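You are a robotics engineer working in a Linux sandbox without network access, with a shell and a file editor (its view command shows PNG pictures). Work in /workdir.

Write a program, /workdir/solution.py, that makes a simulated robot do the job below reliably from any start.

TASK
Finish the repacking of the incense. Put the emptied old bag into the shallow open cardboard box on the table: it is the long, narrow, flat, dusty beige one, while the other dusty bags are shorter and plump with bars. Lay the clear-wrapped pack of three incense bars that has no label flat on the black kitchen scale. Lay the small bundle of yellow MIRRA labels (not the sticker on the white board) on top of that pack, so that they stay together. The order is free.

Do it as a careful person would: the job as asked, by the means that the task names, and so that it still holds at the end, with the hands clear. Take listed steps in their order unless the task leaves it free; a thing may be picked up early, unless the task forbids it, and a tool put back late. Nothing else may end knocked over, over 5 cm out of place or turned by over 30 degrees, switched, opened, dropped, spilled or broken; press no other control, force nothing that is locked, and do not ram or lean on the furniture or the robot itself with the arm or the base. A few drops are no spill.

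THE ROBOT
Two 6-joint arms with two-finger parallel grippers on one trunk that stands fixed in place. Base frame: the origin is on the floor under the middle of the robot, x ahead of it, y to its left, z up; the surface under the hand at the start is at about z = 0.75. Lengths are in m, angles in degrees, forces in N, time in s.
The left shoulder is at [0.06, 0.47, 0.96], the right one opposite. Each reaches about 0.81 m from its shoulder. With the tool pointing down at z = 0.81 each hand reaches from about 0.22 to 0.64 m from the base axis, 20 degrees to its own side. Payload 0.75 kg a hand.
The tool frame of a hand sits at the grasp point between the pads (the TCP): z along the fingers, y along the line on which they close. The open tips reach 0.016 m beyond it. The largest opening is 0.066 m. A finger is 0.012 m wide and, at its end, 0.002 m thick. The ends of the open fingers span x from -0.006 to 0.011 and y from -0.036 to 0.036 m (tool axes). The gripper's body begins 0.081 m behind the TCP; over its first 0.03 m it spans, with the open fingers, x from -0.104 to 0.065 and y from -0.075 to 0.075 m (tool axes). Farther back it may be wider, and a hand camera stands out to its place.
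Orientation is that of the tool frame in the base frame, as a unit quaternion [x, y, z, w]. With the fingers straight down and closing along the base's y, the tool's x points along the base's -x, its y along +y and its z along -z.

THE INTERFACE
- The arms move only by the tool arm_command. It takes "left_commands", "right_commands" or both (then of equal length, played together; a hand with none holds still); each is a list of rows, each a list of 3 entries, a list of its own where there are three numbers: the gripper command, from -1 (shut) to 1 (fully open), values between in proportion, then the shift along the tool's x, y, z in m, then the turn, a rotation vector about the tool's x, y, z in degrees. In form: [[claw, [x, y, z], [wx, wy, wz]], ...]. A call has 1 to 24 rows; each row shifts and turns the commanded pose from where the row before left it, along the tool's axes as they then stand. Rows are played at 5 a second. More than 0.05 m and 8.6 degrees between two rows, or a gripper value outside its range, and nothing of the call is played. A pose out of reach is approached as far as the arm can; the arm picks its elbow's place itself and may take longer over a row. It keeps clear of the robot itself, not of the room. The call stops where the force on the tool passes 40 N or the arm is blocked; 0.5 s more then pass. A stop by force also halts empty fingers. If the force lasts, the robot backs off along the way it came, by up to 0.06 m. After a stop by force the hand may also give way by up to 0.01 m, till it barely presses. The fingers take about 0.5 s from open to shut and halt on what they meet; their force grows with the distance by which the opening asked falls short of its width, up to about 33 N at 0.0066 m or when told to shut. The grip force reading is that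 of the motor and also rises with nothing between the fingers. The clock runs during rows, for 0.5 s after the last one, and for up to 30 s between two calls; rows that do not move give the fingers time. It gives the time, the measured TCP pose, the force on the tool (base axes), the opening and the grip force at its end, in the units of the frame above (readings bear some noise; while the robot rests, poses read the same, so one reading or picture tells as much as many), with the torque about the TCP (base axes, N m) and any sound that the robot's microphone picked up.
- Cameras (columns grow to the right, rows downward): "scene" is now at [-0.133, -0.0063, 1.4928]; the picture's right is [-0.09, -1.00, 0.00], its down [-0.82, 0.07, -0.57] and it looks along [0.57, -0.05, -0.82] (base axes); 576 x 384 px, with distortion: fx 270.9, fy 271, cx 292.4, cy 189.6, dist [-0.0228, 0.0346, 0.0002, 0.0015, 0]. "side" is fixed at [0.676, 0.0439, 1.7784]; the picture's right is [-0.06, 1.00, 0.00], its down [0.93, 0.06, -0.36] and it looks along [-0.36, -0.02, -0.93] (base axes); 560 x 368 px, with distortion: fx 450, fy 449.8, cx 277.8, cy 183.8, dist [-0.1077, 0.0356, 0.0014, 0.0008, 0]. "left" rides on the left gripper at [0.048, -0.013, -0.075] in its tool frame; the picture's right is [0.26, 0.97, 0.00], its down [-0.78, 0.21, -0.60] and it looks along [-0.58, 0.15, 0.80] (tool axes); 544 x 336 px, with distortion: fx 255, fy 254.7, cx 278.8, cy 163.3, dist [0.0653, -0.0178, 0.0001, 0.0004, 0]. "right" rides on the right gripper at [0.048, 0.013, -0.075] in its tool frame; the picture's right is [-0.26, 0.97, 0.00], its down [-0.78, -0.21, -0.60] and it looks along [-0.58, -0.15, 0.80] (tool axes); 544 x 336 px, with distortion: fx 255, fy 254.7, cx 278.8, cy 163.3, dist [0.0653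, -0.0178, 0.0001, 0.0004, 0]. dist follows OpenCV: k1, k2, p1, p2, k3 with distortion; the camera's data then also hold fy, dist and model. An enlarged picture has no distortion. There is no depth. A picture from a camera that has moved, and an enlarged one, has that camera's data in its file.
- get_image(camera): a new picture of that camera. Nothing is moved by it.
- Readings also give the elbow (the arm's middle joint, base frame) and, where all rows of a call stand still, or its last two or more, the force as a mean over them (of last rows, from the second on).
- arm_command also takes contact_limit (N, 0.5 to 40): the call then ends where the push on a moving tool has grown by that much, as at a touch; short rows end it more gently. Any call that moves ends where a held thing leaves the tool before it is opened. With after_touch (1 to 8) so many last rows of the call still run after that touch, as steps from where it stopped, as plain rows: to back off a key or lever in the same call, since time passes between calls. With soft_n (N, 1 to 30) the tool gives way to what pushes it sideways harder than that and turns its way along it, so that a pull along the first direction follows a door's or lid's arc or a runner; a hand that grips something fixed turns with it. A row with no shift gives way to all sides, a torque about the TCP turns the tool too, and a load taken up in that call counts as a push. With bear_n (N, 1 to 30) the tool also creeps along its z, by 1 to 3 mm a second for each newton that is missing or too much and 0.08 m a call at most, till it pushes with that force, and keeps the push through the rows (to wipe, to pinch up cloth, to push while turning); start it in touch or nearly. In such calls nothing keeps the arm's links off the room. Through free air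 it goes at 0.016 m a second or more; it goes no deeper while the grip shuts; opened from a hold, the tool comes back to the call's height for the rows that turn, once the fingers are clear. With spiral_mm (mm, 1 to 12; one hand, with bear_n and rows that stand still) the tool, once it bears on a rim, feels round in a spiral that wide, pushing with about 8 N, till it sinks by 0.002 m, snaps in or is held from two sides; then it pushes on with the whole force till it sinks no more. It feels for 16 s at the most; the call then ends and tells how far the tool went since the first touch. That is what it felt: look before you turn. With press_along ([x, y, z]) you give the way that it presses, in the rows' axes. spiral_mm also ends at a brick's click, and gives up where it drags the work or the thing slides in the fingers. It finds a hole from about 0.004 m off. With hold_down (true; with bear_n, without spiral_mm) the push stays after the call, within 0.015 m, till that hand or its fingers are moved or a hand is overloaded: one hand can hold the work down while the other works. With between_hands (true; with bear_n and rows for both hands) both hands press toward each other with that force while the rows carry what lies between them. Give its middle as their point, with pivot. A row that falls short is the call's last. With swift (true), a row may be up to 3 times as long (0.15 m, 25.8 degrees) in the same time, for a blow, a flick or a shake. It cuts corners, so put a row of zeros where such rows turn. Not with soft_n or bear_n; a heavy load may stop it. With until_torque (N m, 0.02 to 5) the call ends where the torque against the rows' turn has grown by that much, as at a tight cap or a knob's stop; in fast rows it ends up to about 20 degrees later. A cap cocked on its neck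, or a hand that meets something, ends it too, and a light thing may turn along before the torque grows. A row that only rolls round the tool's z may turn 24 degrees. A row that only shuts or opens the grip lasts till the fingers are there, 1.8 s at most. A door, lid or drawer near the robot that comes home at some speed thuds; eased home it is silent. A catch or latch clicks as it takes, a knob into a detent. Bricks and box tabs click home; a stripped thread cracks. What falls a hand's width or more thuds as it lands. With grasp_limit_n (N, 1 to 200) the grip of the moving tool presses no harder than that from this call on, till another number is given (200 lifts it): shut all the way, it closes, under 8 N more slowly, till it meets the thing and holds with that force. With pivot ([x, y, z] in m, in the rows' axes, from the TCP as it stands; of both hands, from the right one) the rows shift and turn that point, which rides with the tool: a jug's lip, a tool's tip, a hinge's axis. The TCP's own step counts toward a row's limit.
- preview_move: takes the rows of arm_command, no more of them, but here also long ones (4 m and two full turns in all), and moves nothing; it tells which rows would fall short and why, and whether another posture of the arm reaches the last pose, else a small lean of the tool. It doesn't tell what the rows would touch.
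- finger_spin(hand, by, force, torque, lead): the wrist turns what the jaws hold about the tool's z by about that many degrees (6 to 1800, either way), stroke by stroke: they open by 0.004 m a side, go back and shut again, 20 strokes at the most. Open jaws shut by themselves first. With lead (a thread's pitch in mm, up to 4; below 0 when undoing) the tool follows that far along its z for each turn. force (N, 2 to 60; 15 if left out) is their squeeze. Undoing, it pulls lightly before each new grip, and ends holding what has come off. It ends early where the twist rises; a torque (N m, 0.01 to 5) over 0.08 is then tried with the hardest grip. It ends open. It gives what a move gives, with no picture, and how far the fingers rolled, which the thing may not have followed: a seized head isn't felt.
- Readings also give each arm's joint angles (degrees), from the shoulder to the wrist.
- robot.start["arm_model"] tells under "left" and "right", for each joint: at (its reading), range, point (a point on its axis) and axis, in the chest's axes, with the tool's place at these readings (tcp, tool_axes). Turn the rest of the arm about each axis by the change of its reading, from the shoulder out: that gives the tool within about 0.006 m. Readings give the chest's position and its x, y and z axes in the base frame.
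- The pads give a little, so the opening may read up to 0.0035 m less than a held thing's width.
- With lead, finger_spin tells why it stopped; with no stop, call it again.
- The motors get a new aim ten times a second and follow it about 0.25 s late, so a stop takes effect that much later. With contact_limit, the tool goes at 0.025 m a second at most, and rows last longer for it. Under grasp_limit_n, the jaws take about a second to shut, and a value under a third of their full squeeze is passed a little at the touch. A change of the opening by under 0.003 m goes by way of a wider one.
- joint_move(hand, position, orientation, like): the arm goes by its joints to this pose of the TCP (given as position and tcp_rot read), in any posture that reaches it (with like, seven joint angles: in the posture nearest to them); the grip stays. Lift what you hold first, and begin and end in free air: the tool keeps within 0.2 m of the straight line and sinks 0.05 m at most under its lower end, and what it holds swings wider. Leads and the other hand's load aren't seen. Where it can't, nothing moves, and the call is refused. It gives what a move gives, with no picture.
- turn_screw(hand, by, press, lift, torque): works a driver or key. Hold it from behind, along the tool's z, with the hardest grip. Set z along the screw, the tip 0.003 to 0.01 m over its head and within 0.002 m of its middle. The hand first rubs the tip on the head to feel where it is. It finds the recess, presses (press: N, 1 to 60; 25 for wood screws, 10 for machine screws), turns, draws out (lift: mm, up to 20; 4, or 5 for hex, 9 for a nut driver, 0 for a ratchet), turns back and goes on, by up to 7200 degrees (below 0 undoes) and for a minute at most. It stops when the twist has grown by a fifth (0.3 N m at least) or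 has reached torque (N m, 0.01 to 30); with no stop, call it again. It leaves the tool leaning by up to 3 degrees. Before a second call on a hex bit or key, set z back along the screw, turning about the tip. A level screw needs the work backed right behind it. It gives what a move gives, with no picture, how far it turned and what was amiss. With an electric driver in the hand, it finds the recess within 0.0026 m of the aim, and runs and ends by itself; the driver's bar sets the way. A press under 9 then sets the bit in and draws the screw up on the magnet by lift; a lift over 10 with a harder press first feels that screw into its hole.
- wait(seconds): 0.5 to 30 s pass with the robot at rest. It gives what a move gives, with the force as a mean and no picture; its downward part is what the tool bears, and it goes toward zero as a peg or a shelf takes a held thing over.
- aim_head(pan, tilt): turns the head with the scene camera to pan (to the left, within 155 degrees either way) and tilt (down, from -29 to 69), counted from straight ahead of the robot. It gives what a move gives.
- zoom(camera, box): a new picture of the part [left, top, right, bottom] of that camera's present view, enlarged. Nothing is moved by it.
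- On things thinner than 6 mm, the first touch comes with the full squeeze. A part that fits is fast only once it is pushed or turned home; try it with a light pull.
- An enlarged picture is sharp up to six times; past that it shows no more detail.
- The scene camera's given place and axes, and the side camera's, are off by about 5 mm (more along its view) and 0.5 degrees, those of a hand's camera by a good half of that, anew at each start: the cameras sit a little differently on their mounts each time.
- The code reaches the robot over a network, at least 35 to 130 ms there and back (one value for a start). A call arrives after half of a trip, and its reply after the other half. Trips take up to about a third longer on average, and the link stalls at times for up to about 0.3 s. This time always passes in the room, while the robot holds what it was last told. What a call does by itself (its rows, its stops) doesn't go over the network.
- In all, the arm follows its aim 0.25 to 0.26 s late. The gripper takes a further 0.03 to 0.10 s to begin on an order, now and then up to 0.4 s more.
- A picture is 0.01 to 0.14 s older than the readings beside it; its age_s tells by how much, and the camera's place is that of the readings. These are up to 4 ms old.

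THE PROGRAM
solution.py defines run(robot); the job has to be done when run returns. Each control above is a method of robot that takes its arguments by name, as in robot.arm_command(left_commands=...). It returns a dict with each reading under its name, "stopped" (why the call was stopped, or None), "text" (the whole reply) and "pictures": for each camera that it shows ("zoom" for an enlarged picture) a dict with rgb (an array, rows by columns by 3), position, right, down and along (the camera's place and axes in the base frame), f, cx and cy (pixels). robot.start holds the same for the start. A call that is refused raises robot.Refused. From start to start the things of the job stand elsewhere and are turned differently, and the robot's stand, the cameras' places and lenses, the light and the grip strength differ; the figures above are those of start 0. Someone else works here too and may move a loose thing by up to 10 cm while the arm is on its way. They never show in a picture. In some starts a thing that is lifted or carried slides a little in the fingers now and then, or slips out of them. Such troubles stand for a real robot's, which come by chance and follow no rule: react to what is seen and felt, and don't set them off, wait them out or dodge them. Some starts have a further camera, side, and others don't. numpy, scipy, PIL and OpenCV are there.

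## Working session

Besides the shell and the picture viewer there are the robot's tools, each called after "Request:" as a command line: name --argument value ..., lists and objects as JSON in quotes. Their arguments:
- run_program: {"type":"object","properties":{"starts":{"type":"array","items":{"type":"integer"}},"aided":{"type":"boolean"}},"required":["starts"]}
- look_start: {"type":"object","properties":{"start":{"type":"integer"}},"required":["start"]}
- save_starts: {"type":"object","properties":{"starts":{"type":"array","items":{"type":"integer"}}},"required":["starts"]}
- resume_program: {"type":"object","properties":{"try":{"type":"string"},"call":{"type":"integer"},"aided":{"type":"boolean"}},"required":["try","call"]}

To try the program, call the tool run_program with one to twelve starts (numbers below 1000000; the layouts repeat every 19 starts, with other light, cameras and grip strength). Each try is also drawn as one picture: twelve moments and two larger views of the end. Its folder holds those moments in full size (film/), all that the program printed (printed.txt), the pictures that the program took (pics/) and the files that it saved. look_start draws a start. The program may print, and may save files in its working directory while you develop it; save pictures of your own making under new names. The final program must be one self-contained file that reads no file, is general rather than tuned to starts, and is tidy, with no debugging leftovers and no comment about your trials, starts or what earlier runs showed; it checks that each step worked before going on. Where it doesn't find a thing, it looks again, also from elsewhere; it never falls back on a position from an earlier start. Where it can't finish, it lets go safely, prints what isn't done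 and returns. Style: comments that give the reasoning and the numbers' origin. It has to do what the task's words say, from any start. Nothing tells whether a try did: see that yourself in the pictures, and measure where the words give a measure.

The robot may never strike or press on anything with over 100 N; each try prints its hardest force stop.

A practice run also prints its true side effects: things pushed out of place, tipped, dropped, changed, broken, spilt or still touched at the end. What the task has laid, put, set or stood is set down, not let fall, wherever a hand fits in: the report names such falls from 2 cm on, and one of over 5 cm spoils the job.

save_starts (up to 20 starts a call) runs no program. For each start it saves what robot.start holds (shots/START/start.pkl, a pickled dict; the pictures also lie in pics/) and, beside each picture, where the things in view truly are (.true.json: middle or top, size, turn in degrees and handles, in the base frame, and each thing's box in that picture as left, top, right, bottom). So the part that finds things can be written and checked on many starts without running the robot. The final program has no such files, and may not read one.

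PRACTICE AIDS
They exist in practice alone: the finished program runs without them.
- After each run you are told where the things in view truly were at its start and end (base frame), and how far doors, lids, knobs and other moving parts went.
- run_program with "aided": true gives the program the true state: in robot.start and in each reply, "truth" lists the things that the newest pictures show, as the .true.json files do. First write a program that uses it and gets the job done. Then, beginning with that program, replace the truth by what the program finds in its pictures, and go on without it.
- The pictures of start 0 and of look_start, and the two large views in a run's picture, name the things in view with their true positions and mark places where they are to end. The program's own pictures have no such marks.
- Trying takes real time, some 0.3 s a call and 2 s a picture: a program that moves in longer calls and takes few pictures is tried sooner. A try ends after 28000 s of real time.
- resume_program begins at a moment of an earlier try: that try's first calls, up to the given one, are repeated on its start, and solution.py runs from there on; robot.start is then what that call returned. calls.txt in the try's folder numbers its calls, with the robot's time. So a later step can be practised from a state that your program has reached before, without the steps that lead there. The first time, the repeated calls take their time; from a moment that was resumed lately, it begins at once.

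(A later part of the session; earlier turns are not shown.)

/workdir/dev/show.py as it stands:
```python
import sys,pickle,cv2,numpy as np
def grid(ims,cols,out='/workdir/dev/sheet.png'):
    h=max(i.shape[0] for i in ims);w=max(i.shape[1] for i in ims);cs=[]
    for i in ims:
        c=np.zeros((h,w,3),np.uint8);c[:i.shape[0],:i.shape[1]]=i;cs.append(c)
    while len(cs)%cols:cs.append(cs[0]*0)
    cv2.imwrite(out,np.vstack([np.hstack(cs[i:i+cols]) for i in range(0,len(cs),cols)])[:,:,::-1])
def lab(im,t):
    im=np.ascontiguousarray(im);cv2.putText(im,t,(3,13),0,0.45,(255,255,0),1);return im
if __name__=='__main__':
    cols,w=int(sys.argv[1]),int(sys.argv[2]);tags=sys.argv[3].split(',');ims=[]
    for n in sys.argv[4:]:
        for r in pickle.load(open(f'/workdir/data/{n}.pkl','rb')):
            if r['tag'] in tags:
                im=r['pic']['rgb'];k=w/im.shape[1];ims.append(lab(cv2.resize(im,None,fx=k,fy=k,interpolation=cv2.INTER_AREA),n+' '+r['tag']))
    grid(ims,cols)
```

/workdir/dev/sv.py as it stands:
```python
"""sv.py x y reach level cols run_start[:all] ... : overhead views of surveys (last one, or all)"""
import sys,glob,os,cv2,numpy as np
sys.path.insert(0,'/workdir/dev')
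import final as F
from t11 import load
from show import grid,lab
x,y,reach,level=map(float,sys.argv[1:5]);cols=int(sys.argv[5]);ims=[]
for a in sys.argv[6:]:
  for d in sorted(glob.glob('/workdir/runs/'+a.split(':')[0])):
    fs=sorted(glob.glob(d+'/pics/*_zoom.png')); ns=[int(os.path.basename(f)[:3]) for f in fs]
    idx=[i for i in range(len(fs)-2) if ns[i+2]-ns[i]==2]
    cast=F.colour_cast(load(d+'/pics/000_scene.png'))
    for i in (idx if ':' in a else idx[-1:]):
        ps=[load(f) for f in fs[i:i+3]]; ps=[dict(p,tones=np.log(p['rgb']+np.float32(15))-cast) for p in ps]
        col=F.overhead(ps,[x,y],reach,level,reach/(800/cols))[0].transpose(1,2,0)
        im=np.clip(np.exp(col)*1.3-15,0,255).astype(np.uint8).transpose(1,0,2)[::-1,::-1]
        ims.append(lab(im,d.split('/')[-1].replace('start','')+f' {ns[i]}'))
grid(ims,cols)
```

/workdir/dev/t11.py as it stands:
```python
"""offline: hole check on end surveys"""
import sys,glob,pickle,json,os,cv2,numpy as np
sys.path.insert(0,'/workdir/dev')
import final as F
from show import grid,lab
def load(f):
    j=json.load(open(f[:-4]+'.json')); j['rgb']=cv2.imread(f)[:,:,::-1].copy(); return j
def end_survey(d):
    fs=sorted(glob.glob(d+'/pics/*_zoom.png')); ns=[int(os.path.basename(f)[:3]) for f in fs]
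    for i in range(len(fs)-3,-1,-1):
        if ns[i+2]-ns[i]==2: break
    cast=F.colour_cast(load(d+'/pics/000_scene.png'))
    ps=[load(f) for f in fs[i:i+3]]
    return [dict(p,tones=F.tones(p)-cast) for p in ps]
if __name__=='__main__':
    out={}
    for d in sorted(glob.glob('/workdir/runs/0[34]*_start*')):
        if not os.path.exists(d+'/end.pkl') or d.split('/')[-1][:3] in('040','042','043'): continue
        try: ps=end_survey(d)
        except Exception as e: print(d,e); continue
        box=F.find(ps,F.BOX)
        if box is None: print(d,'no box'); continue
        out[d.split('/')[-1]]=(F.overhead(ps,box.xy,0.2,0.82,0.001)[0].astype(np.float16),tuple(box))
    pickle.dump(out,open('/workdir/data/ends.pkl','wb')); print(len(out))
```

Request:
run_program --starts '[339,340,341,342,343,344,348,349,350,351,352,357]'

```text
start 339: the program ran to its end; ended at 85 s after 68 calls; force stops 0; side effects: none; picture: runs/069_start339/film.png
truly, at the start (base frame, m): empty dusty bag middle [0.554, 0.066, 0.756]; order box top [0.468, 0.226, 0.756], turned -89.0 degrees; unlabelled incense pack middle [0.437, -0.093, 0.756], turned -106.0 degrees; kitchen scale pan top [0.518, -0.3, 0.768], turned -90.0 degrees; bundle of mirra labels middle [0.63, -0.118, 0.755], turned -166.0 degrees; open order box middle [0.468, 0.226, 0.787], turned -89.0 degrees; label slip middle [0.529, 0.065, 0.751], its own corners [[0.505, 0.074, 0.751], [0.506, 0.053, 0.751], [0.554, 0.057, 0.751], [0.552, 0.077, 0.751]], 100% lying open; kitchen scale tare button middle [0.414, -0.355, 0.769], slid to -0.0 (shut 0.0, open 0.002); kitchen scale middle [0.5, -0.3, 0.759], turned -90.0 degrees; packing tape roll middle [0.437, -0.471, 0.774], turned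 -90.0 degrees
truly, at the end (base frame, m): empty dusty bag middle [0.391, 0.258, 0.784]; order box top [0.458, 0.238, 0.756], turned -86.0 degrees; unlabelled incense pack middle [0.514, -0.278, 0.774], turned -27.0 degrees; kitchen scale pan top [0.518, -0.3, 0.768], turned -90.0 degrees; bundle of mirra labels middle [0.511, -0.276, 0.785], turned -116.0 degrees; packing tape roll middle [0.437, -0.471, 0.774], turned -90.0 degrees; kitchen scale tare button middle [0.414, -0.355, 0.769], slid to -0.0 (shut 0.0, open 0.002); new cellophane bag middle [0.448, 0.433, 0.755]; sealed bundle of cellophane bags middle [0.454, 0.421, 0.752], its own corners [[0.344, 0.518, 0.753], [0.312, 0.456, 0.753], [0.564, 0.325, 0.752], [0.597, 0.387, 0.753]], 100% lying open; crumpled empty bag middle [0.448, 0.552, 0.762]; crumpled empty bag middle [0.508, 0.482, 0.757]; label slip middle [0.415, 0.229, 0.766], its own corners [[0.44, 0.235, 0.759], [0.438, 0.217, 0.769], [0.391, 0.224, 0.773], [0.392, 0.242, 0.763]], 100% lying open; pino incense bar middle [0.512, 0.258, 0.796], turned 66.0 degrees; dusty pino bag middle [0.509, 0.252, 0.796]; kitchen scale middle [0.5, -0.3, 0.759], turned -90.0 degrees; open order box middle [0.458, 0.237, 0.787], turned -86.0 degrees
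truly, parts that move: kitchen scale tare button slides from 0 (shut) to 2 (open) mm: -0 at the start, -0 to -0 on the way, -0 at the end
All three steps are done.
Out of place: the full bag that clung to the empty one has been dragged along.

start 340: the program ran to its end; ended at 82 s after 68 calls; force stops 0; side effects: none; picture: runs/069_start340/film.png
truly, at the start (base frame, m): empty dusty bag middle [0.504, 0.067, 0.756]; order box top [0.418, 0.226, 0.756], turned -89.0 degrees; unlabelled incense pack middle [0.373, -0.108, 0.756], turned 0.0 degrees; kitchen scale pan top [0.468, -0.3, 0.768], turned -90.0 degrees; bundle of mirra labels middle [0.626, -0.227, 0.755], turned -9.0 degrees; kitchen scale middle [0.45, -0.3, 0.759], turned -90.0 degrees; kitchen scale tare button middle [0.364, -0.355, 0.769], slid to -0.0 (shut 0.0, open 0.002); tape strip middle [0.25, 0.086, 0.75], turned -96.0 degrees; packing tape roll middle [0.387, -0.471, 0.774], turned -90.0 degrees; open order box middle [0.418, 0.226, 0.787], turned -89.0 degrees; label slip middle [0.479, 0.065, 0.751], its own corners [[0.455, 0.074, 0.751], [0.456, 0.053, 0.751], [0.504, 0.057, 0.751], [0.502, 0.078, 0.751]], 100% lying open; wide copal incense bar middle [0.743, -0.224, 0.756], turned -83.0 degrees
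truly, at the end (base frame, m): empty dusty bag middle [0.342, 0.253, 0.777]; order box top [0.411, 0.233, 0.756], turned -86.0 degrees; unlabelled incense pack middle [0.46, -0.296, 0.774], turned -28.0 degrees; kitchen scale pan top [0.468, -0.3, 0.768], turned -90.0 degrees; bundle of mirra labels middle [0.463, -0.297, 0.785], turned 63.0 degrees; packing tape roll middle [0.387, -0.471, 0.774], turned -90.0 degrees; kitchen scale tare button middle [0.364, -0.355, 0.769], slid to -0.0 (shut 0.0, open 0.002); new cellophane bag middle [0.399, 0.43, 0.755]; sealed bundle of cellophane bags middle [0.404, 0.421, 0.752], its own corners [[0.294, 0.518, 0.753], [0.261, 0.456, 0.753], [0.514, 0.325, 0.752], [0.547, 0.387, 0.753]], 100% lying open; crumpled empty bag middle [0.398, 0.553, 0.762]; crumpled empty bag middle [0.459, 0.482, 0.757]; kitchen scale middle [0.45, -0.3, 0.759], turned -90.0 degrees; open order box middle [0.411, 0.232, 0.787], turned -86.0 degrees; label slip middle [0.352, 0.213, 0.763], its own corners [[0.377, 0.205, 0.758], [0.365, 0.191, 0.769], [0.328, 0.222, 0.768], [0.34, 0.236, 0.757]], 100% lying open; pino incense bar middle [0.451, 0.24, 0.763], turned 48.0 degrees; dusty pino bag middle [0.448, 0.232, 0.764]
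truly, parts that move: kitchen scale tare button slides from 0 (shut) to 2 (open) mm: -0 at the start, -0 to -0 on the way, -0 at the end
All three steps are done.
Out of place: the full bag that clung to the empty one has been dragged along.

start 341: the program ran to its end; ended at 148 s after 102 calls; force stops 3, the hardest at 40 N; side effects: bag pino bar1 was pushed out of place; bag pino bar2 was pushed out of place; picture: runs/069_start341/film.png
truly, at the start (base frame, m): empty dusty bag middle [0.504, 0.066, 0.756]; order box top [0.418, 0.226, 0.756], turned -89.0 degrees; unlabelled incense pack middle [0.35, -0.104, 0.756], turned 110.0 degrees; kitchen scale pan top [0.468, -0.3, 0.768], turned -90.0 degrees; bundle of mirra labels middle [0.619, -0.182, 0.755], turned 106.0 degrees; label slip middle [0.479, 0.065, 0.751], its own corners [[0.455, 0.074, 0.751], [0.456, 0.053, 0.751], [0.504, 0.057, 0.751], [0.502, 0.077, 0.751]], 100% lying open; open order box middle [0.418, 0.226, 0.787], turned -89.0 degrees; kitchen scale tare button middle [0.364, -0.355, 0.769], slid to -0.0 (shut 0.0, open 0.002); kitchen scale middle [0.45, -0.3, 0.759], turned -90.0 degrees; packing tape roll middle [0.387, -0.471, 0.774], turned -90.0 degrees; pino incense bar middle [0.69, 0.055, 0.756], turned -82.0 degrees; pino incense bar middle [0.695, 0.039, 0.756], turned -82.0 degrees; dusty pino bag middle [0.705, 0.049, 0.757]; sealed bundle of cellophane bags middle [0.404, 0.421, 0.752], its own corners [[0.294, 0.518, 0.753], [0.262, 0.456, 0.753], [0.514, 0.324, 0.752], [0.547, 0.387, 0.753]], 100% lying open; new cellophane bag middle [0.399, 0.427, 0.755]
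truly, at the end (base frame, m): empty dusty bag middle [0.355, 0.259, 0.793]; order box top [0.326, 0.256, 0.757], turned -77.0 degrees; unlabelled incense pack middle [0.46, -0.294, 0.774], turned 152.0 degrees; kitchen scale pan top [0.468, -0.3, 0.768], turned -90.0 degrees; bundle of mirra labels middle [0.453, -0.309, 0.785], turned 152.0 degrees; packing tape roll middle [0.387, -0.471, 0.774], turned -90.0 degrees; kitchen scale tare button middle [0.364, -0.355, 0.769], slid to -0.0 (shut 0.0, open 0.002); new cellophane bag middle [0.4, 0.437, 0.755]; sealed bundle of cellophane bags middle [0.404, 0.421, 0.752], its own corners [[0.294, 0.518, 0.753], [0.262, 0.456, 0.753], [0.514, 0.324, 0.753], [0.547, 0.386, 0.753]], 100% lying open; crumpled empty bag middle [0.398, 0.552, 0.762]; crumpled empty bag middle [0.459, 0.483, 0.756]; open order box middle [0.326, 0.255, 0.788], turned -77.0 degrees; dusty pino bag middle [0.478, 0.258, 0.812]; pino incense bar middle [0.486, 0.261, 0.817], turned 77.0 degrees; kitchen scale middle [0.45, -0.3, 0.759], turned -90.0 degrees; label slip middle [0.363, 0.236, 0.757], its own corners [[0.388, 0.228, 0.756], [0.374, 0.212, 0.756], [0.338, 0.243, 0.757], [0.352, 0.259, 0.757]], 100% lying open
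truly, parts that move: kitchen scale tare button slides from 0 (shut) to 2 (open) mm: -0 at the start, -0 to -0 on the way, -0 at the end
Trouble in laying the pack on the scale: stopped in row 10 (right hand): the held thing left the tool; the commanded pose is now the measured one
Trouble in putting the empty bag into the box: it lies across the rim, where a new pinch would drag the box along
Not done: putting the empty bag into the box.
Out of place: the full bag that clung to the empty one has been dragged along.

start 342: the program ran to its end; ended at 88 s after 73 calls; force stops 0; side effects: bag pino bar2 was pushed out of place; bag pino bar1 was pushed out of place; bag pino was pushed out of place; bag pino slip was pushed out of place; order box is still touched; picture: runs/069_start342/film.png
truly, at the start (base frame, m): empty dusty bag middle [0.504, 0.116, 0.756]; order box top [0.418, 0.276, 0.756], turned -89.0 degrees; unlabelled incense pack middle [0.353, -0.04, 0.756], turned 58.0 degrees; kitchen scale pan top [0.468, -0.25, 0.768], turned -90.0 degrees; bundle of mirra labels middle [0.555, -0.006, 0.755], turned 30.0 degrees; open order box middle [0.418, 0.276, 0.787], turned -89.0 degrees; label slip middle [0.479, 0.115, 0.751], its own corners [[0.455, 0.124, 0.751], [0.456, 0.103, 0.751], [0.504, 0.107, 0.751], [0.502, 0.127, 0.751]], 100% lying open; kitchen scale tare button middle [0.364, -0.305, 0.769], slid to -0.0 (shut 0.0, open 0.002); kitchen scale middle [0.45, -0.25, 0.759], turned -90.0 degrees; packing tape roll middle [0.387, -0.421, 0.774], turned -90.0 degrees
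truly, at the end (base frame, m): empty dusty bag middle [0.364, 0.356, 0.811]; order box top [0.327, 0.306, 0.756], turned -76.0 degrees; unlabelled incense pack middle [0.47, -0.24, 0.774], turned 150.0 degrees; kitchen scale pan top [0.469, -0.25, 0.768], turned -90.0 degrees; bundle of mirra labels middle [0.459, -0.251, 0.785], turned 58.0 degrees; packing tape roll middle [0.387, -0.421, 0.774], turned -90.0 degrees; label slip middle [0.346, 0.377, 0.77], its own corners [[0.368, 0.388, 0.78], [0.371, 0.368, 0.775], [0.325, 0.366, 0.761], [0.322, 0.386, 0.766]], 100% lying open; open order box middle [0.327, 0.305, 0.787], turned -76.0 degrees; new cellophane bag middle [0.399, 0.488, 0.755]; sealed bundle of cellophane bags middle [0.404, 0.471, 0.752], its own corners [[0.294, 0.568, 0.753], [0.262, 0.506, 0.753], [0.514, 0.375, 0.753], [0.547, 0.437, 0.753]], 100% lying open; kitchen scale tare button middle [0.365, -0.305, 0.769], slid to -0.0 (shut 0.0, open 0.002); crumpled empty bag middle [0.398, 0.602, 0.762]; dusty pino bag middle [0.503, 0.337, 0.794]; crumpled empty bag middle [0.458, 0.534, 0.756]; pino incense bar middle [0.51, 0.341, 0.794], turned 71.0 degrees; new cellophane bag middle [0.438, -0.625, 0.75]
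truly, parts that move: kitchen scale tare button slides from 0 (shut) to 2 (open) mm: -0 at the start, -0 to -0 on the way, -0 at the end
Trouble in putting the empty bag into the box: it lies across the rim, where a new pinch would drag the box along
Not done: putting the empty bag into the box.
Out of place: the full bag that clung to the empty one has been dragged along.

start 343: the program ran to its end; ended at 80 s after 70 calls; force stops 0; side effects: none; picture: runs/069_start343/film.png
truly, at the start (base frame, m): empty dusty bag middle [0.504, 0.067, 0.756]; order box top [0.418, 0.226, 0.756], turned -89.0 degrees; unlabelled incense pack middle [0.436, -0.121, 0.756], turned 84.0 degrees; kitchen scale pan top [0.468, -0.3, 0.768], turned -90.0 degrees; bundle of mirra labels middle [0.474, 0.001, 0.755], turned 24.0 degrees; open order box middle [0.418, 0.226, 0.787], turned -89.0 degrees; label slip middle [0.479, 0.065, 0.751], its own corners [[0.455, 0.074, 0.751], [0.456, 0.053, 0.751], [0.504, 0.057, 0.751], [0.502, 0.078, 0.751]], 100% lying open; kitchen scale tare button middle [0.364, -0.355, 0.769], slid to -0.0 (shut 0.0, open 0.002); kitchen scale middle [0.45, -0.3, 0.759], turned -90.0 degrees; packing tape roll middle [0.387, -0.471, 0.774], turned -90.0 degrees
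truly, at the end (base frame, m): empty dusty bag middle [0.351, 0.255, 0.774]; order box top [0.417, 0.226, 0.756], turned -89.0 degrees; unlabelled incense pack middle [0.458, -0.291, 0.774], turned 151.0 degrees; kitchen scale pan top [0.468, -0.3, 0.768], turned -90.0 degrees; bundle of mirra labels middle [0.457, -0.295, 0.785], turned 61.0 degrees; packing tape roll middle [0.387, -0.471, 0.774], turned -90.0 degrees; kitchen scale tare button middle [0.364, -0.355, 0.769], slid to -0.0 (shut 0.0, open 0.002); new cellophane bag middle [0.399, 0.427, 0.755]; sealed bundle of cellophane bags middle [0.404, 0.421, 0.752], its own corners [[0.294, 0.518, 0.753], [0.261, 0.456, 0.753], [0.514, 0.325, 0.752], [0.547, 0.387, 0.753]], 100% lying open; crumpled empty bag middle [0.398, 0.553, 0.762]; crumpled empty bag middle [0.459, 0.482, 0.757]; kitchen scale middle [0.45, -0.3, 0.759], turned -90.0 degrees; open order box middle [0.417, 0.226, 0.787], turned -89.0 degrees; label slip middle [0.395, 0.22, 0.766], its own corners [[0.419, 0.221, 0.757], [0.417, 0.21, 0.775], [0.37, 0.22, 0.775], [0.372, 0.231, 0.757]], 70% lying open; dusty pino bag middle [0.446, 0.228, 0.773]; pino incense bar middle [0.454, 0.228, 0.772], turned 46.0 degrees
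truly, parts that move: kitchen scale tare button slides from 0 (shut) to 2 (open) mm: -0 at the start, -0 to -0 on the way, -0 at the end
All three steps are done.
Out of place: the full bag that clung to the empty one has been dragged along.

start 344: the program ran to its end; ended at 81 s after 72 calls; force stops 0; side effects: none; picture: runs/069_start344/film.png
truly, at the start (base frame, m): empty dusty bag middle [0.504, 0.067, 0.756]; order box top [0.418, 0.226, 0.756], turned -89.0 degrees; unlabelled incense pack middle [0.474, -0.092, 0.756], turned -91.0 degrees; kitchen scale pan top [0.468, -0.3, 0.768], turned -90.0 degrees; bundle of mirra labels middle [0.502, 0.008, 0.755], turned -103.0 degrees; open order box middle [0.418, 0.226, 0.787], turned -89.0 degrees; kitchen scale middle [0.45, -0.3, 0.759], turned -90.0 degrees; kitchen scale tare button middle [0.364, -0.355, 0.769], slid to -0.0 (shut 0.0, open 0.002); label slip middle [0.479, 0.065, 0.751], its own corners [[0.455, 0.074, 0.751], [0.456, 0.053, 0.751], [0.504, 0.057, 0.751], [0.502, 0.078, 0.751]], 100% lying open; packing tape roll middle [0.387, -0.471, 0.774], turned -90.0 degrees; sealed bundle of cellophane bags middle [0.404, 0.421, 0.752], its own corners [[0.294, 0.518, 0.753], [0.261, 0.456, 0.753], [0.514, 0.325, 0.752], [0.547, 0.387, 0.753]], 100% lying open; new cellophane bag middle [0.399, 0.427, 0.755]
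truly, at the end (base frame, m): empty dusty bag middle [0.322, 0.269, 0.8]; order box top [0.372, 0.241, 0.756], turned -87.0 degrees; unlabelled incense pack middle [0.472, -0.29, 0.774], turned -23.0 degrees; kitchen scale pan top [0.467, -0.3, 0.768], turned -90.0 degrees; bundle of mirra labels middle [0.472, -0.291, 0.785], turned -114.0 degrees; packing tape roll middle [0.387, -0.471, 0.774], turned -90.0 degrees; kitchen scale tare button middle [0.363, -0.355, 0.769], slid to -0.0 (shut 0.0, open 0.002); new cellophane bag middle [0.399, 0.432, 0.755]; sealed bundle of cellophane bags middle [0.404, 0.421, 0.752], its own corners [[0.294, 0.518, 0.753], [0.261, 0.456, 0.753], [0.514, 0.325, 0.752], [0.547, 0.387, 0.753]], 100% lying open; crumpled empty bag middle [0.398, 0.553, 0.762]; crumpled empty bag middle [0.459, 0.482, 0.757]; label slip middle [0.3, 0.266, 0.764], its own corners [[0.324, 0.275, 0.769], [0.323, 0.254, 0.77], [0.276, 0.256, 0.76], [0.277, 0.277, 0.759]], 100% lying open; dusty pino bag middle [0.472, 0.237, 0.824]; pino incense bar middle [0.484, 0.239, 0.829], turned 59.0 degrees; open order box middle [0.372, 0.24, 0.787], turned -87.0 degrees; kitchen scale middle [0.449, -0.3, 0.759], turned -90.0 degrees
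truly, parts that move: kitchen scale tare button slides from 0 (shut) to 2 (open) mm: -0 at the start, -0 to -0 on the way, -0 at the end
Trouble in putting the empty bag into the box: it lies across the rim, where a new pinch would drag the box along
Not done: putting the empty bag into the box.
Out of place: the full bag that clung to the empty one has been dragged along.

start 348: the program ran to its end; ended at 157 s after 101 calls; force stops 3, the hardest at 40 N; side effects: none; picture: runs/069_start348/film.png
truly, at the start (base frame, m): empty dusty bag middle [0.504, 0.066, 0.756]; order box top [0.418, 0.226, 0.756], turned -89.0 degrees; unlabelled incense pack middle [0.384, -0.078, 0.756], turned 66.0 degrees; kitchen scale pan top [0.468, -0.3, 0.768], turned -90.0 degrees; bundle of mirra labels middle [0.561, -0.073, 0.755], turned -55.0 degrees; open order box middle [0.418, 0.226, 0.787], turned -89.0 degrees; label slip middle [0.479, 0.065, 0.751], its own corners [[0.455, 0.074, 0.751], [0.456, 0.053, 0.751], [0.504, 0.057, 0.751], [0.502, 0.077, 0.751]], 100% lying open; kitchen scale middle [0.45, -0.3, 0.759], turned -90.0 degrees; kitchen scale tare button middle [0.364, -0.355, 0.769], slid to -0.0 (shut 0.0, open 0.002); packing tape roll middle [0.387, -0.471, 0.774], turned -90.0 degrees; pino incense bar middle [0.69, 0.055, 0.756], turned -82.0 degrees; sealed bundle of cellophane bags middle [0.404, 0.421, 0.752], its own corners [[0.294, 0.518, 0.753], [0.262, 0.456, 0.753], [0.514, 0.324, 0.752], [0.547, 0.387, 0.753]], 100% lying open; new cellophane bag middle [0.399, 0.427, 0.755]; pino incense bar middle [0.695, 0.039, 0.756], turned -82.0 degrees; dusty pino bag middle [0.705, 0.049, 0.757]
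truly, at the end (base frame, m): empty dusty bag middle [0.337, 0.277, 0.808]; order box top [0.327, 0.256, 0.757], turned -78.0 degrees; unlabelled incense pack middle [0.466, -0.288, 0.774], turned 150.0 degrees; kitchen scale pan top [0.468, -0.3, 0.768], turned -90.0 degrees; bundle of mirra labels middle [0.457, -0.3, 0.785], turned -31.0 degrees; packing tape roll middle [0.387, -0.471, 0.774], turned -90.0 degrees; kitchen scale tare button middle [0.364, -0.355, 0.769], slid to -0.0 (shut 0.0, open 0.002); new cellophane bag middle [0.4, 0.436, 0.755]; sealed bundle of cellophane bags middle [0.404, 0.421, 0.752], its own corners [[0.294, 0.518, 0.753], [0.262, 0.456, 0.753], [0.514, 0.324, 0.753], [0.547, 0.386, 0.753]], 100% lying open; crumpled empty bag middle [0.398, 0.552, 0.762]; crumpled empty bag middle [0.459, 0.483, 0.756]; open order box middle [0.327, 0.256, 0.788], turned -78.0 degrees; dusty pino bag middle [0.494, 0.279, 0.8]; label slip middle [0.251, 0.245, 0.762], its own corners [[0.225, 0.242, 0.757], [0.236, 0.224, 0.757], [0.276, 0.248, 0.766], [0.266, 0.266, 0.768]], 100% lying open; kitchen scale middle [0.45, -0.3, 0.759], turned -90.0 degrees; pino incense bar middle [0.508, 0.28, 0.797], turned 121.0 degrees
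truly, parts that move: kitchen scale tare button slides from 0 (shut) to 2 (open) mm: -0 at the start, -0 to -0 on the way, -0 at the end
Trouble in laying the pack on the scale: stopped in row 2 (right hand): the held thing left the tool; the commanded pose is now the measured one
Trouble in putting the empty bag into the box: it lies across the rim, where a new pinch would drag the box along
Not done: putting the empty bag into the box.
Out of place: the full bag that clung to the empty one has been dragged along.

start 349: the program ran to its end; ended at 294 s after 197 calls; force stops 26, the hardest at 52 N; side effects: none; picture: runs/069_start349/film.png
truly, at the start (base frame, m): empty dusty bag middle [0.504, 0.066, 0.756]; order box top [0.418, 0.226, 0.756], turned -89.0 degrees; unlabelled incense pack middle [0.403, -0.077, 0.756], turned -54.0 degrees; kitchen scale pan top [0.468, -0.3, 0.768], turned -90.0 degrees; bundle of mirra labels middle [0.545, -0.071, 0.755], turned 111.0 degrees; open order box middle [0.418, 0.226, 0.787], turned -89.0 degrees; label slip middle [0.479, 0.065, 0.751], its own corners [[0.455, 0.074, 0.751], [0.456, 0.053, 0.751], [0.504, 0.057, 0.751], [0.502, 0.077, 0.751]], 100% lying open; kitchen scale tare button middle [0.364, -0.355, 0.769], slid to -0.0 (shut 0.0, open 0.002); kitchen scale middle [0.45, -0.3, 0.759], turned -90.0 degrees; sealed bundle of cellophane bags middle [0.404, 0.421, 0.752], its own corners [[0.294, 0.518, 0.753], [0.262, 0.456, 0.753], [0.514, 0.324, 0.752], [0.547, 0.387, 0.753]], 100% lying open; new cellophane bag middle [0.399, 0.427, 0.755]; packing tape roll middle [0.387, -0.471, 0.774], turned -90.0 degrees; crumpled empty bag middle [0.459, 0.482, 0.757];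 dark brown glass tumbler middle [0.66, 0.375, 0.825], turned -90.0 degrees; pino incense bar middle [0.69, 0.055, 0.756], turned -82.0 degrees
truly, at the end (base frame, m): empty dusty bag middle [0.506, 0.066, 0.758]; order box top [0.406, 0.239, 0.757], turned -86.0 degrees; unlabelled incense pack middle [0.454, -0.29, 0.774], turned -28.0 degrees; kitchen scale pan top [0.468, -0.3, 0.768], turned -90.0 degrees; bundle of mirra labels middle [0.45, -0.295, 0.785], turned 153.0 degrees; packing tape roll middle [0.387, -0.471, 0.774], turned -90.0 degrees; kitchen scale tare button middle [0.364, -0.355, 0.769], slid to -0.0 (shut 0.0, open 0.002); new cellophane bag middle [0.39, 0.436, 0.755]; sealed bundle of cellophane bags middle [0.404, 0.421, 0.752], its own corners [[0.294, 0.518, 0.753], [0.262, 0.456, 0.753], [0.514, 0.325, 0.752], [0.547, 0.387, 0.753]], 100% lying open; crumpled empty bag middle [0.398, 0.552, 0.762]; crumpled empty bag middle [0.457, 0.483, 0.756]; kitchen scale middle [0.45, -0.3, 0.759], turned -90.0 degrees; open order box middle [0.406, 0.238, 0.788], turned -86.0 degrees; mobile phone middle [0.525, -0.565, 0.754], turned -82.0 degrees; new cellophane bag middle [0.438, -0.675, 0.75]; dark brown glass tumbler middle [0.66, 0.375, 0.825], turned -90.0 degrees
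truly, parts that move: kitchen scale tare button slides from 0 (shut) to 2 (open) mm: -0 at the start, -0 to -0 on the way, -0 at the end
Trouble in laying the pack on the scale: someone has moved the pack
Trouble in putting the empty bag into the box: stopped in row 3 (left hand): the force on the tool passed its limit at 40 N (the readings are from after the stop); the commanded pose is now the measured one
Trouble in drawing the arms back: stopped in row 1 (left hand): the force on the tool passed its limit at 40 N (the readings are from after the stop); the commanded pose is now the measured one
Trouble in putting the empty bag into the box: what the fingers hold is too thick for an empty bag
Trouble in drawing the arms back: stopped in row 1 (left hand): the held thing left the tool; the commanded pose is now the measured one
Trouble in putting the empty bag into the box: stopped in row 3 (left hand): the force on the tool passed its limit at 40 N (the readings are from after the stop); the commanded pose is now the measured one
Trouble in drawing the arms back: stopped in row 1 (left hand): the held thing left the tool; the commanded pose is now the measured one
Trouble in putting the empty bag into the box: stopped in row 4 (left hand): the force on the tool passed its limit at 40 N (the readings are from after the stop); the commanded pose is now the measured one
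Trouble in drawing the arms back: stopped in row 3 (left hand): the force on the tool passed its limit at 40 N (the readings are from after the stop); the commanded pose is now the measured one
Trouble in drawing the arms back: stopped in row 3 (left hand): the force on the tool passed its limit at 40 N (the readings are from after the stop); the commanded pose is now the measured one
Trouble in putting the empty bag into the box: stopped in row 5 (left hand): the force on the tool passed its limit at 40 N (the readings are from after the stop); the commanded pose is now the measured one
Trouble in drawing the arms back: stopped in row 1 (left hand): the force on the tool passed its limit at 40 N (the readings are from after the stop); the commanded pose is now the measured one
Trouble in putting the empty bag into the box: stopped in row 1 (left hand): the force on the tool passed its limit at 50 N (the readings are from after the stop); the commanded pose is now the measured one
Not done: putting the empty bag into the box.

start 350: the program ran to its end; ended at 83 s after 73 calls; force stops 0; side effects: bag pino bar1 was pushed out of place; bag pino bar2 was pushed out of place; bag pino was pushed out of place; bag pino slip was pushed out of place; picture: runs/069_start350/film.png
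truly, at the start (base frame, m): empty dusty bag middle [0.504, 0.117, 0.756]; order box top [0.418, 0.276, 0.756], turned -89.0 degrees; unlabelled incense pack middle [0.417, -0.047, 0.756], turned 97.0 degrees; kitchen scale pan top [0.468, -0.25, 0.768], turned -90.0 degrees; bundle of mirra labels middle [0.46, 0.035, 0.755], turned -143.0 degrees; open order box middle [0.418, 0.276, 0.787], turned -89.0 degrees; label slip middle [0.479, 0.115, 0.751], its own corners [[0.455, 0.124, 0.751], [0.456, 0.103, 0.751], [0.504, 0.107, 0.751], [0.502, 0.128, 0.751]], 100% lying open; kitchen scale tare button middle [0.364, -0.305, 0.769], slid to -0.0 (shut 0.0, open 0.002); sealed bundle of cellophane bags middle [0.404, 0.471, 0.752], its own corners [[0.294, 0.568, 0.753], [0.261, 0.506, 0.753], [0.514, 0.375, 0.752], [0.547, 0.437, 0.753]], 100% lying open; new cellophane bag middle [0.399, 0.477, 0.755]; kitchen scale middle [0.45, -0.25, 0.759], turned -90.0 degrees; dark brown glass tumbler middle [0.66, 0.425, 0.825], turned -90.0 degrees; pino incense bar middle [0.69, 0.105, 0.756], turned -82.0 degrees; pino incense bar middle [0.695, 0.09, 0.756], turned -82.0 degrees; dusty pino bag middle [0.705, 0.099, 0.757]; crumpled empty bag middle [0.459, 0.532, 0.757]
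truly, at the end (base frame, m): empty dusty bag middle [0.333, 0.351, 0.823]; order box top [0.325, 0.307, 0.757], turned -77.0 degrees; unlabelled incense pack middle [0.446, -0.266, 0.774], turned 152.0 degrees; kitchen scale pan top [0.468, -0.25, 0.768], turned -90.0 degrees; bundle of mirra labels middle [0.443, -0.266, 0.785], turned -119.0 degrees; label slip middle [0.239, 0.363, 0.784], its own corners [[0.219, 0.376, 0.771], [0.225, 0.358, 0.762], [0.258, 0.35, 0.796], [0.252, 0.368, 0.806]], 66% lying open; packing tape roll middle [0.387, -0.421, 0.774], turned -90.0 degrees; new cellophane bag middle [0.4, 0.487, 0.755]; open order box middle [0.325, 0.306, 0.788], turned -77.0 degrees; sealed bundle of cellophane bags middle [0.404, 0.471, 0.752], its own corners [[0.294, 0.568, 0.753], [0.261, 0.506, 0.753], [0.514, 0.375, 0.753], [0.547, 0.437, 0.753]], 100% lying open; kitchen scale tare button middle [0.364, -0.305, 0.769], slid to -0.0 (shut 0.0, open 0.002); crumpled empty bag middle [0.398, 0.603, 0.762]; crumpled empty bag middle [0.459, 0.533, 0.756]; dusty pino bag middle [0.495, 0.316, 0.795]; pino incense bar middle [0.507, 0.317, 0.792], turned 53.0 degrees; new cellophane bag middle [0.438, -0.625, 0.75]
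truly, parts that move: kitchen scale tare button slides from 0 (shut) to 2 (open) mm: -0 at the start, -0 to -0 on the way, -0 at the end
Trouble in putting the empty bag into the box: it lies across the rim, where a new pinch would drag the box along
Not done: putting the empty bag into the box.
Out of place: the full bag that clung to the empty one has been dragged along.

start 351: the program ran to its end; ended at 165 s after 126 calls; force stops 7, the hardest at 40 N; side effects: none; picture: runs/069_start351/film.png
truly, at the start (base frame, m): empty dusty bag middle [0.504, 0.066, 0.756]; order box top [0.418, 0.226, 0.756], turned -89.0 degrees; unlabelled incense pack middle [0.375, -0.096, 0.756], turned -2.0 degrees; kitchen scale pan top [0.468, -0.3, 0.768], turned -90.0 degrees; bundle of mirra labels middle [0.622, -0.085, 0.755], turned -9.0 degrees; open order box middle [0.418, 0.226, 0.787], turned -89.0 degrees; label slip middle [0.479, 0.065, 0.751], its own corners [[0.455, 0.074, 0.751], [0.456, 0.053, 0.751], [0.504, 0.057, 0.751], [0.502, 0.077, 0.751]], 100% lying open; kitchen scale tare button middle [0.364, -0.355, 0.769], slid to -0.0 (shut 0.0, open 0.002); kitchen scale middle [0.45, -0.3, 0.759], turned -90.0 degrees; sealed bundle of cellophane bags middle [0.404, 0.421, 0.752], its own corners [[0.294, 0.518, 0.753], [0.262, 0.456, 0.753], [0.514, 0.324, 0.752], [0.547, 0.387, 0.753]], 100% lying open; new cellophane bag middle [0.399, 0.427, 0.755]; pino incense bar middle [0.69, 0.055, 0.756], turned -82.0 degrees; packing tape roll middle [0.387, -0.471, 0.774], turned -90.0 degrees; pino incense bar middle [0.695, 0.039, 0.756], turned -82.0 degrees; dusty pino bag middle [0.705, 0.049, 0.757]
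truly, at the end (base frame, m): empty dusty bag middle [0.312, 0.274, 0.775]; order box top [0.395, 0.258, 0.757], turned -76.0 degrees; unlabelled incense pack middle [0.48, -0.296, 0.774], turned -30.0 degrees; kitchen scale pan top [0.468, -0.3, 0.768], turned -90.0 degrees; bundle of mirra labels middle [0.472, -0.304, 0.785], turned -29.0 degrees; packing tape roll middle [0.387, -0.471, 0.774], turned -90.0 degrees; kitchen scale tare button middle [0.364, -0.355, 0.769], slid to -0.0 (shut 0.0, open 0.002); new cellophane bag middle [0.376, 0.445, 0.755]; sealed bundle of cellophane bags middle [0.404, 0.421, 0.752], its own corners [[0.294, 0.518, 0.753], [0.262, 0.456, 0.752], [0.514, 0.325, 0.752], [0.547, 0.387, 0.753]], 100% lying open; crumpled empty bag middle [0.398, 0.553, 0.762]; crumpled empty bag middle [0.445, 0.481, 0.756]; dusty pino bag middle [0.4, 0.279, 0.767]; open order box middle [0.394, 0.258, 0.788], turned -76.0 degrees; label slip middle [0.347, 0.247, 0.763], its own corners [[0.372, 0.245, 0.757], [0.365, 0.229, 0.768], [0.321, 0.248, 0.768], [0.328, 0.265, 0.757]], 100% lying open; kitchen scale middle [0.45, -0.3, 0.759], turned -90.0 degrees; pino incense bar middle [0.424, 0.276, 0.764], turned 67.0 degrees
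truly, parts that move: kitchen scale tare button slides from 0 (shut) to 2 (open) mm: -0 at the start, -0 to -0 on the way, -0 at the end
Trouble in laying the pack on the scale: no pack to be seen from the hand
Trouble in putting the empty bag into the box: stopped in row 3 (left hand): the force on the tool passed its limit at 40 N (the readings are from after the stop); the commanded pose is now the measured one
All three steps are done.
Out of place: the full bag that clung to the empty one has been dragged along.

start 352: the program ran to its end; ended at 81 s after 67 calls; force stops 0; side effects: none; picture: runs/069_start352/film.png
truly, at the start (base frame, m): empty dusty bag middle [0.504, 0.067, 0.756]; order box top [0.418, 0.226, 0.756], turned -89.0 degrees; unlabelled incense pack middle [0.394, -0.082, 0.756], turned -29.0 degrees; kitchen scale pan top [0.468, -0.3, 0.768], turned -90.0 degrees; bundle of mirra labels middle [0.544, -0.059, 0.755], turned -165.0 degrees; open order box middle [0.418, 0.226, 0.787], turned -89.0 degrees; label slip middle [0.479, 0.065, 0.751], its own corners [[0.455, 0.074, 0.751], [0.456, 0.053, 0.751], [0.504, 0.057, 0.751], [0.502, 0.078, 0.751]], 100% lying open; kitchen scale tare button middle [0.364, -0.355, 0.769], slid to -0.0 (shut 0.0, open 0.002); kitchen scale middle [0.45, -0.3, 0.759], turned -90.0 degrees; sealed bundle of cellophane bags middle [0.404, 0.421, 0.752], its own corners [[0.294, 0.518, 0.753], [0.261, 0.456, 0.753], [0.514, 0.325, 0.752], [0.547, 0.387, 0.753]], 100% lying open; new cellophane bag middle [0.399, 0.427, 0.755]; pino incense bar middle [0.69, 0.055, 0.756], turned -82.0 degrees; packing tape roll middle [0.387, -0.471, 0.774], turned -90.0 degrees; pino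 incense bar middle [0.695, 0.04, 0.756], turned -82.0 degrees; dusty pino bag middle [0.705, 0.049, 0.757]
truly, at the end (base frame, m): empty dusty bag middle [0.342, 0.242, 0.777]; order box top [0.409, 0.23, 0.756], turned -88.0 degrees; unlabelled incense pack middle [0.475, -0.295, 0.774], turned -29.0 degrees; kitchen scale pan top [0.468, -0.3, 0.768], turned -90.0 degrees; bundle of mirra labels middle [0.471, -0.298, 0.785], turned -120.0 degrees; packing tape roll middle [0.387, -0.471, 0.774], turned -90.0 degrees; kitchen scale tare button middle [0.364, -0.355, 0.769], slid to -0.0 (shut 0.0, open 0.002); new cellophane bag middle [0.399, 0.427, 0.755]; sealed bundle of cellophane bags middle [0.404, 0.421, 0.752], its own corners [[0.294, 0.518, 0.753], [0.261, 0.456, 0.753], [0.514, 0.325, 0.752], [0.547, 0.387, 0.753]], 100% lying open; crumpled empty bag middle [0.398, 0.553, 0.762]; crumpled empty bag middle [0.459, 0.482, 0.757]; kitchen scale middle [0.45, -0.3, 0.759], turned -90.0 degrees; open order box middle [0.409, 0.229, 0.787], turned -88.0 degrees; mobile phone middle [0.525, -0.565, 0.754], turned -82.0 degrees; pino incense bar middle [0.451, 0.236, 0.763], turned 48.0 degrees; dusty pino bag middle [0.45, 0.228, 0.764]
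truly, parts that move: kitchen scale tare button slides from 0 (shut) to 2 (open) mm: -0 at the start, -0 to -0 on the way, -0 at the end
All three steps are done.
Out of place: the full bag that clung to the empty one has been dragged along.

start 357: the program ran to its end; ended at 109 s after 94 calls; force stops 0; side effects: none; picture: runs/069_start357/film.png
truly, at the start (base frame, m): empty dusty bag middle [0.554, 0.117, 0.756]; order box top [0.456, 0.272, 0.756], turned -92.0 degrees; unlabelled incense pack middle [0.454, -0.057, 0.756], turned -38.0 degrees; kitchen scale pan top [0.518, -0.25, 0.768], turned -90.0 degrees; bundle of mirra labels middle [0.638, -0.105, 0.755], turned -2.0 degrees; kitchen scale tare button middle [0.414, -0.305, 0.769], slid to -0.0 (shut 0.0, open 0.002); kitchen scale middle [0.5, -0.25, 0.759], turned -90.0 degrees; open order box middle [0.456, 0.272, 0.787], turned -92.0 degrees; label slip middle [0.529, 0.115, 0.751], its own corners [[0.505, 0.124, 0.751], [0.506, 0.103, 0.751], [0.554, 0.107, 0.751], [0.552, 0.128, 0.751]], 100% lying open; packing tape roll middle [0.437, -0.421, 0.774], turned -90.0 degrees
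truly, at the end (base frame, m): empty dusty bag middle [0.387, 0.285, 0.773]; order box top [0.45, 0.282, 0.756], turned -89.0 degrees; unlabelled incense pack middle [0.529, -0.243, 0.774], turned -33.0 degrees; kitchen scale pan top [0.518, -0.25, 0.768], turned -90.0 degrees; bundle of mirra labels middle [0.524, -0.238, 0.785], turned 58.0 degrees; packing tape roll middle [0.437, -0.421, 0.774], turned -90.0 degrees; new cellophane bag middle [0.449, 0.477, 0.755]; sealed bundle of cellophane bags middle [0.454, 0.471, 0.752], its own corners [[0.344, 0.568, 0.753], [0.311, 0.506, 0.753], [0.564, 0.375, 0.752], [0.596, 0.437, 0.753]], 100% lying open; kitchen scale tare button middle [0.414, -0.305, 0.769], slid to -0.0 (shut 0.0, open 0.002); crumpled empty bag middle [0.448, 0.603, 0.762]; open order box middle [0.45, 0.281, 0.787], turned -89.0 degrees; dusty pino bag middle [0.511, 0.283, 0.799]; crumpled empty bag middle [0.509, 0.532, 0.757]; pino incense bar middle [0.527, 0.28, 0.802], turned 69.0 degrees; label slip middle [0.385, 0.212, 0.765], its own corners [[0.386, 0.187, 0.758], [0.399, 0.192, 0.773], [0.385, 0.238, 0.772], [0.371, 0.233, 0.757]], 85% lying open; new cellophane bag middle [0.488, -0.625, 0.75]
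truly, parts that move: kitchen scale tare button slides from 0 (shut) to 2 (open) mm: -0 at the start, -0 to -0 on the way, -0 at the end
Trouble in putting the empty bag into the box: it lies across the rim, where a new pinch would drag the box along
Not done: putting the empty bag into the box.
Out of place: the full bag that clung to the empty one has been dragged along.
```

```bash
cd /workdir/dev; cp final.py final_v9.py; cp final_v8.py final.py; cp final_v8.py ../solution.py; cmp ../solution.py $(ls -d ../runs/062_start*|head -1)/solution.py && echo identical; python sv.py 0.45 0.24 0.27 0.757 4 '069_start*'
```

```text
identical
```

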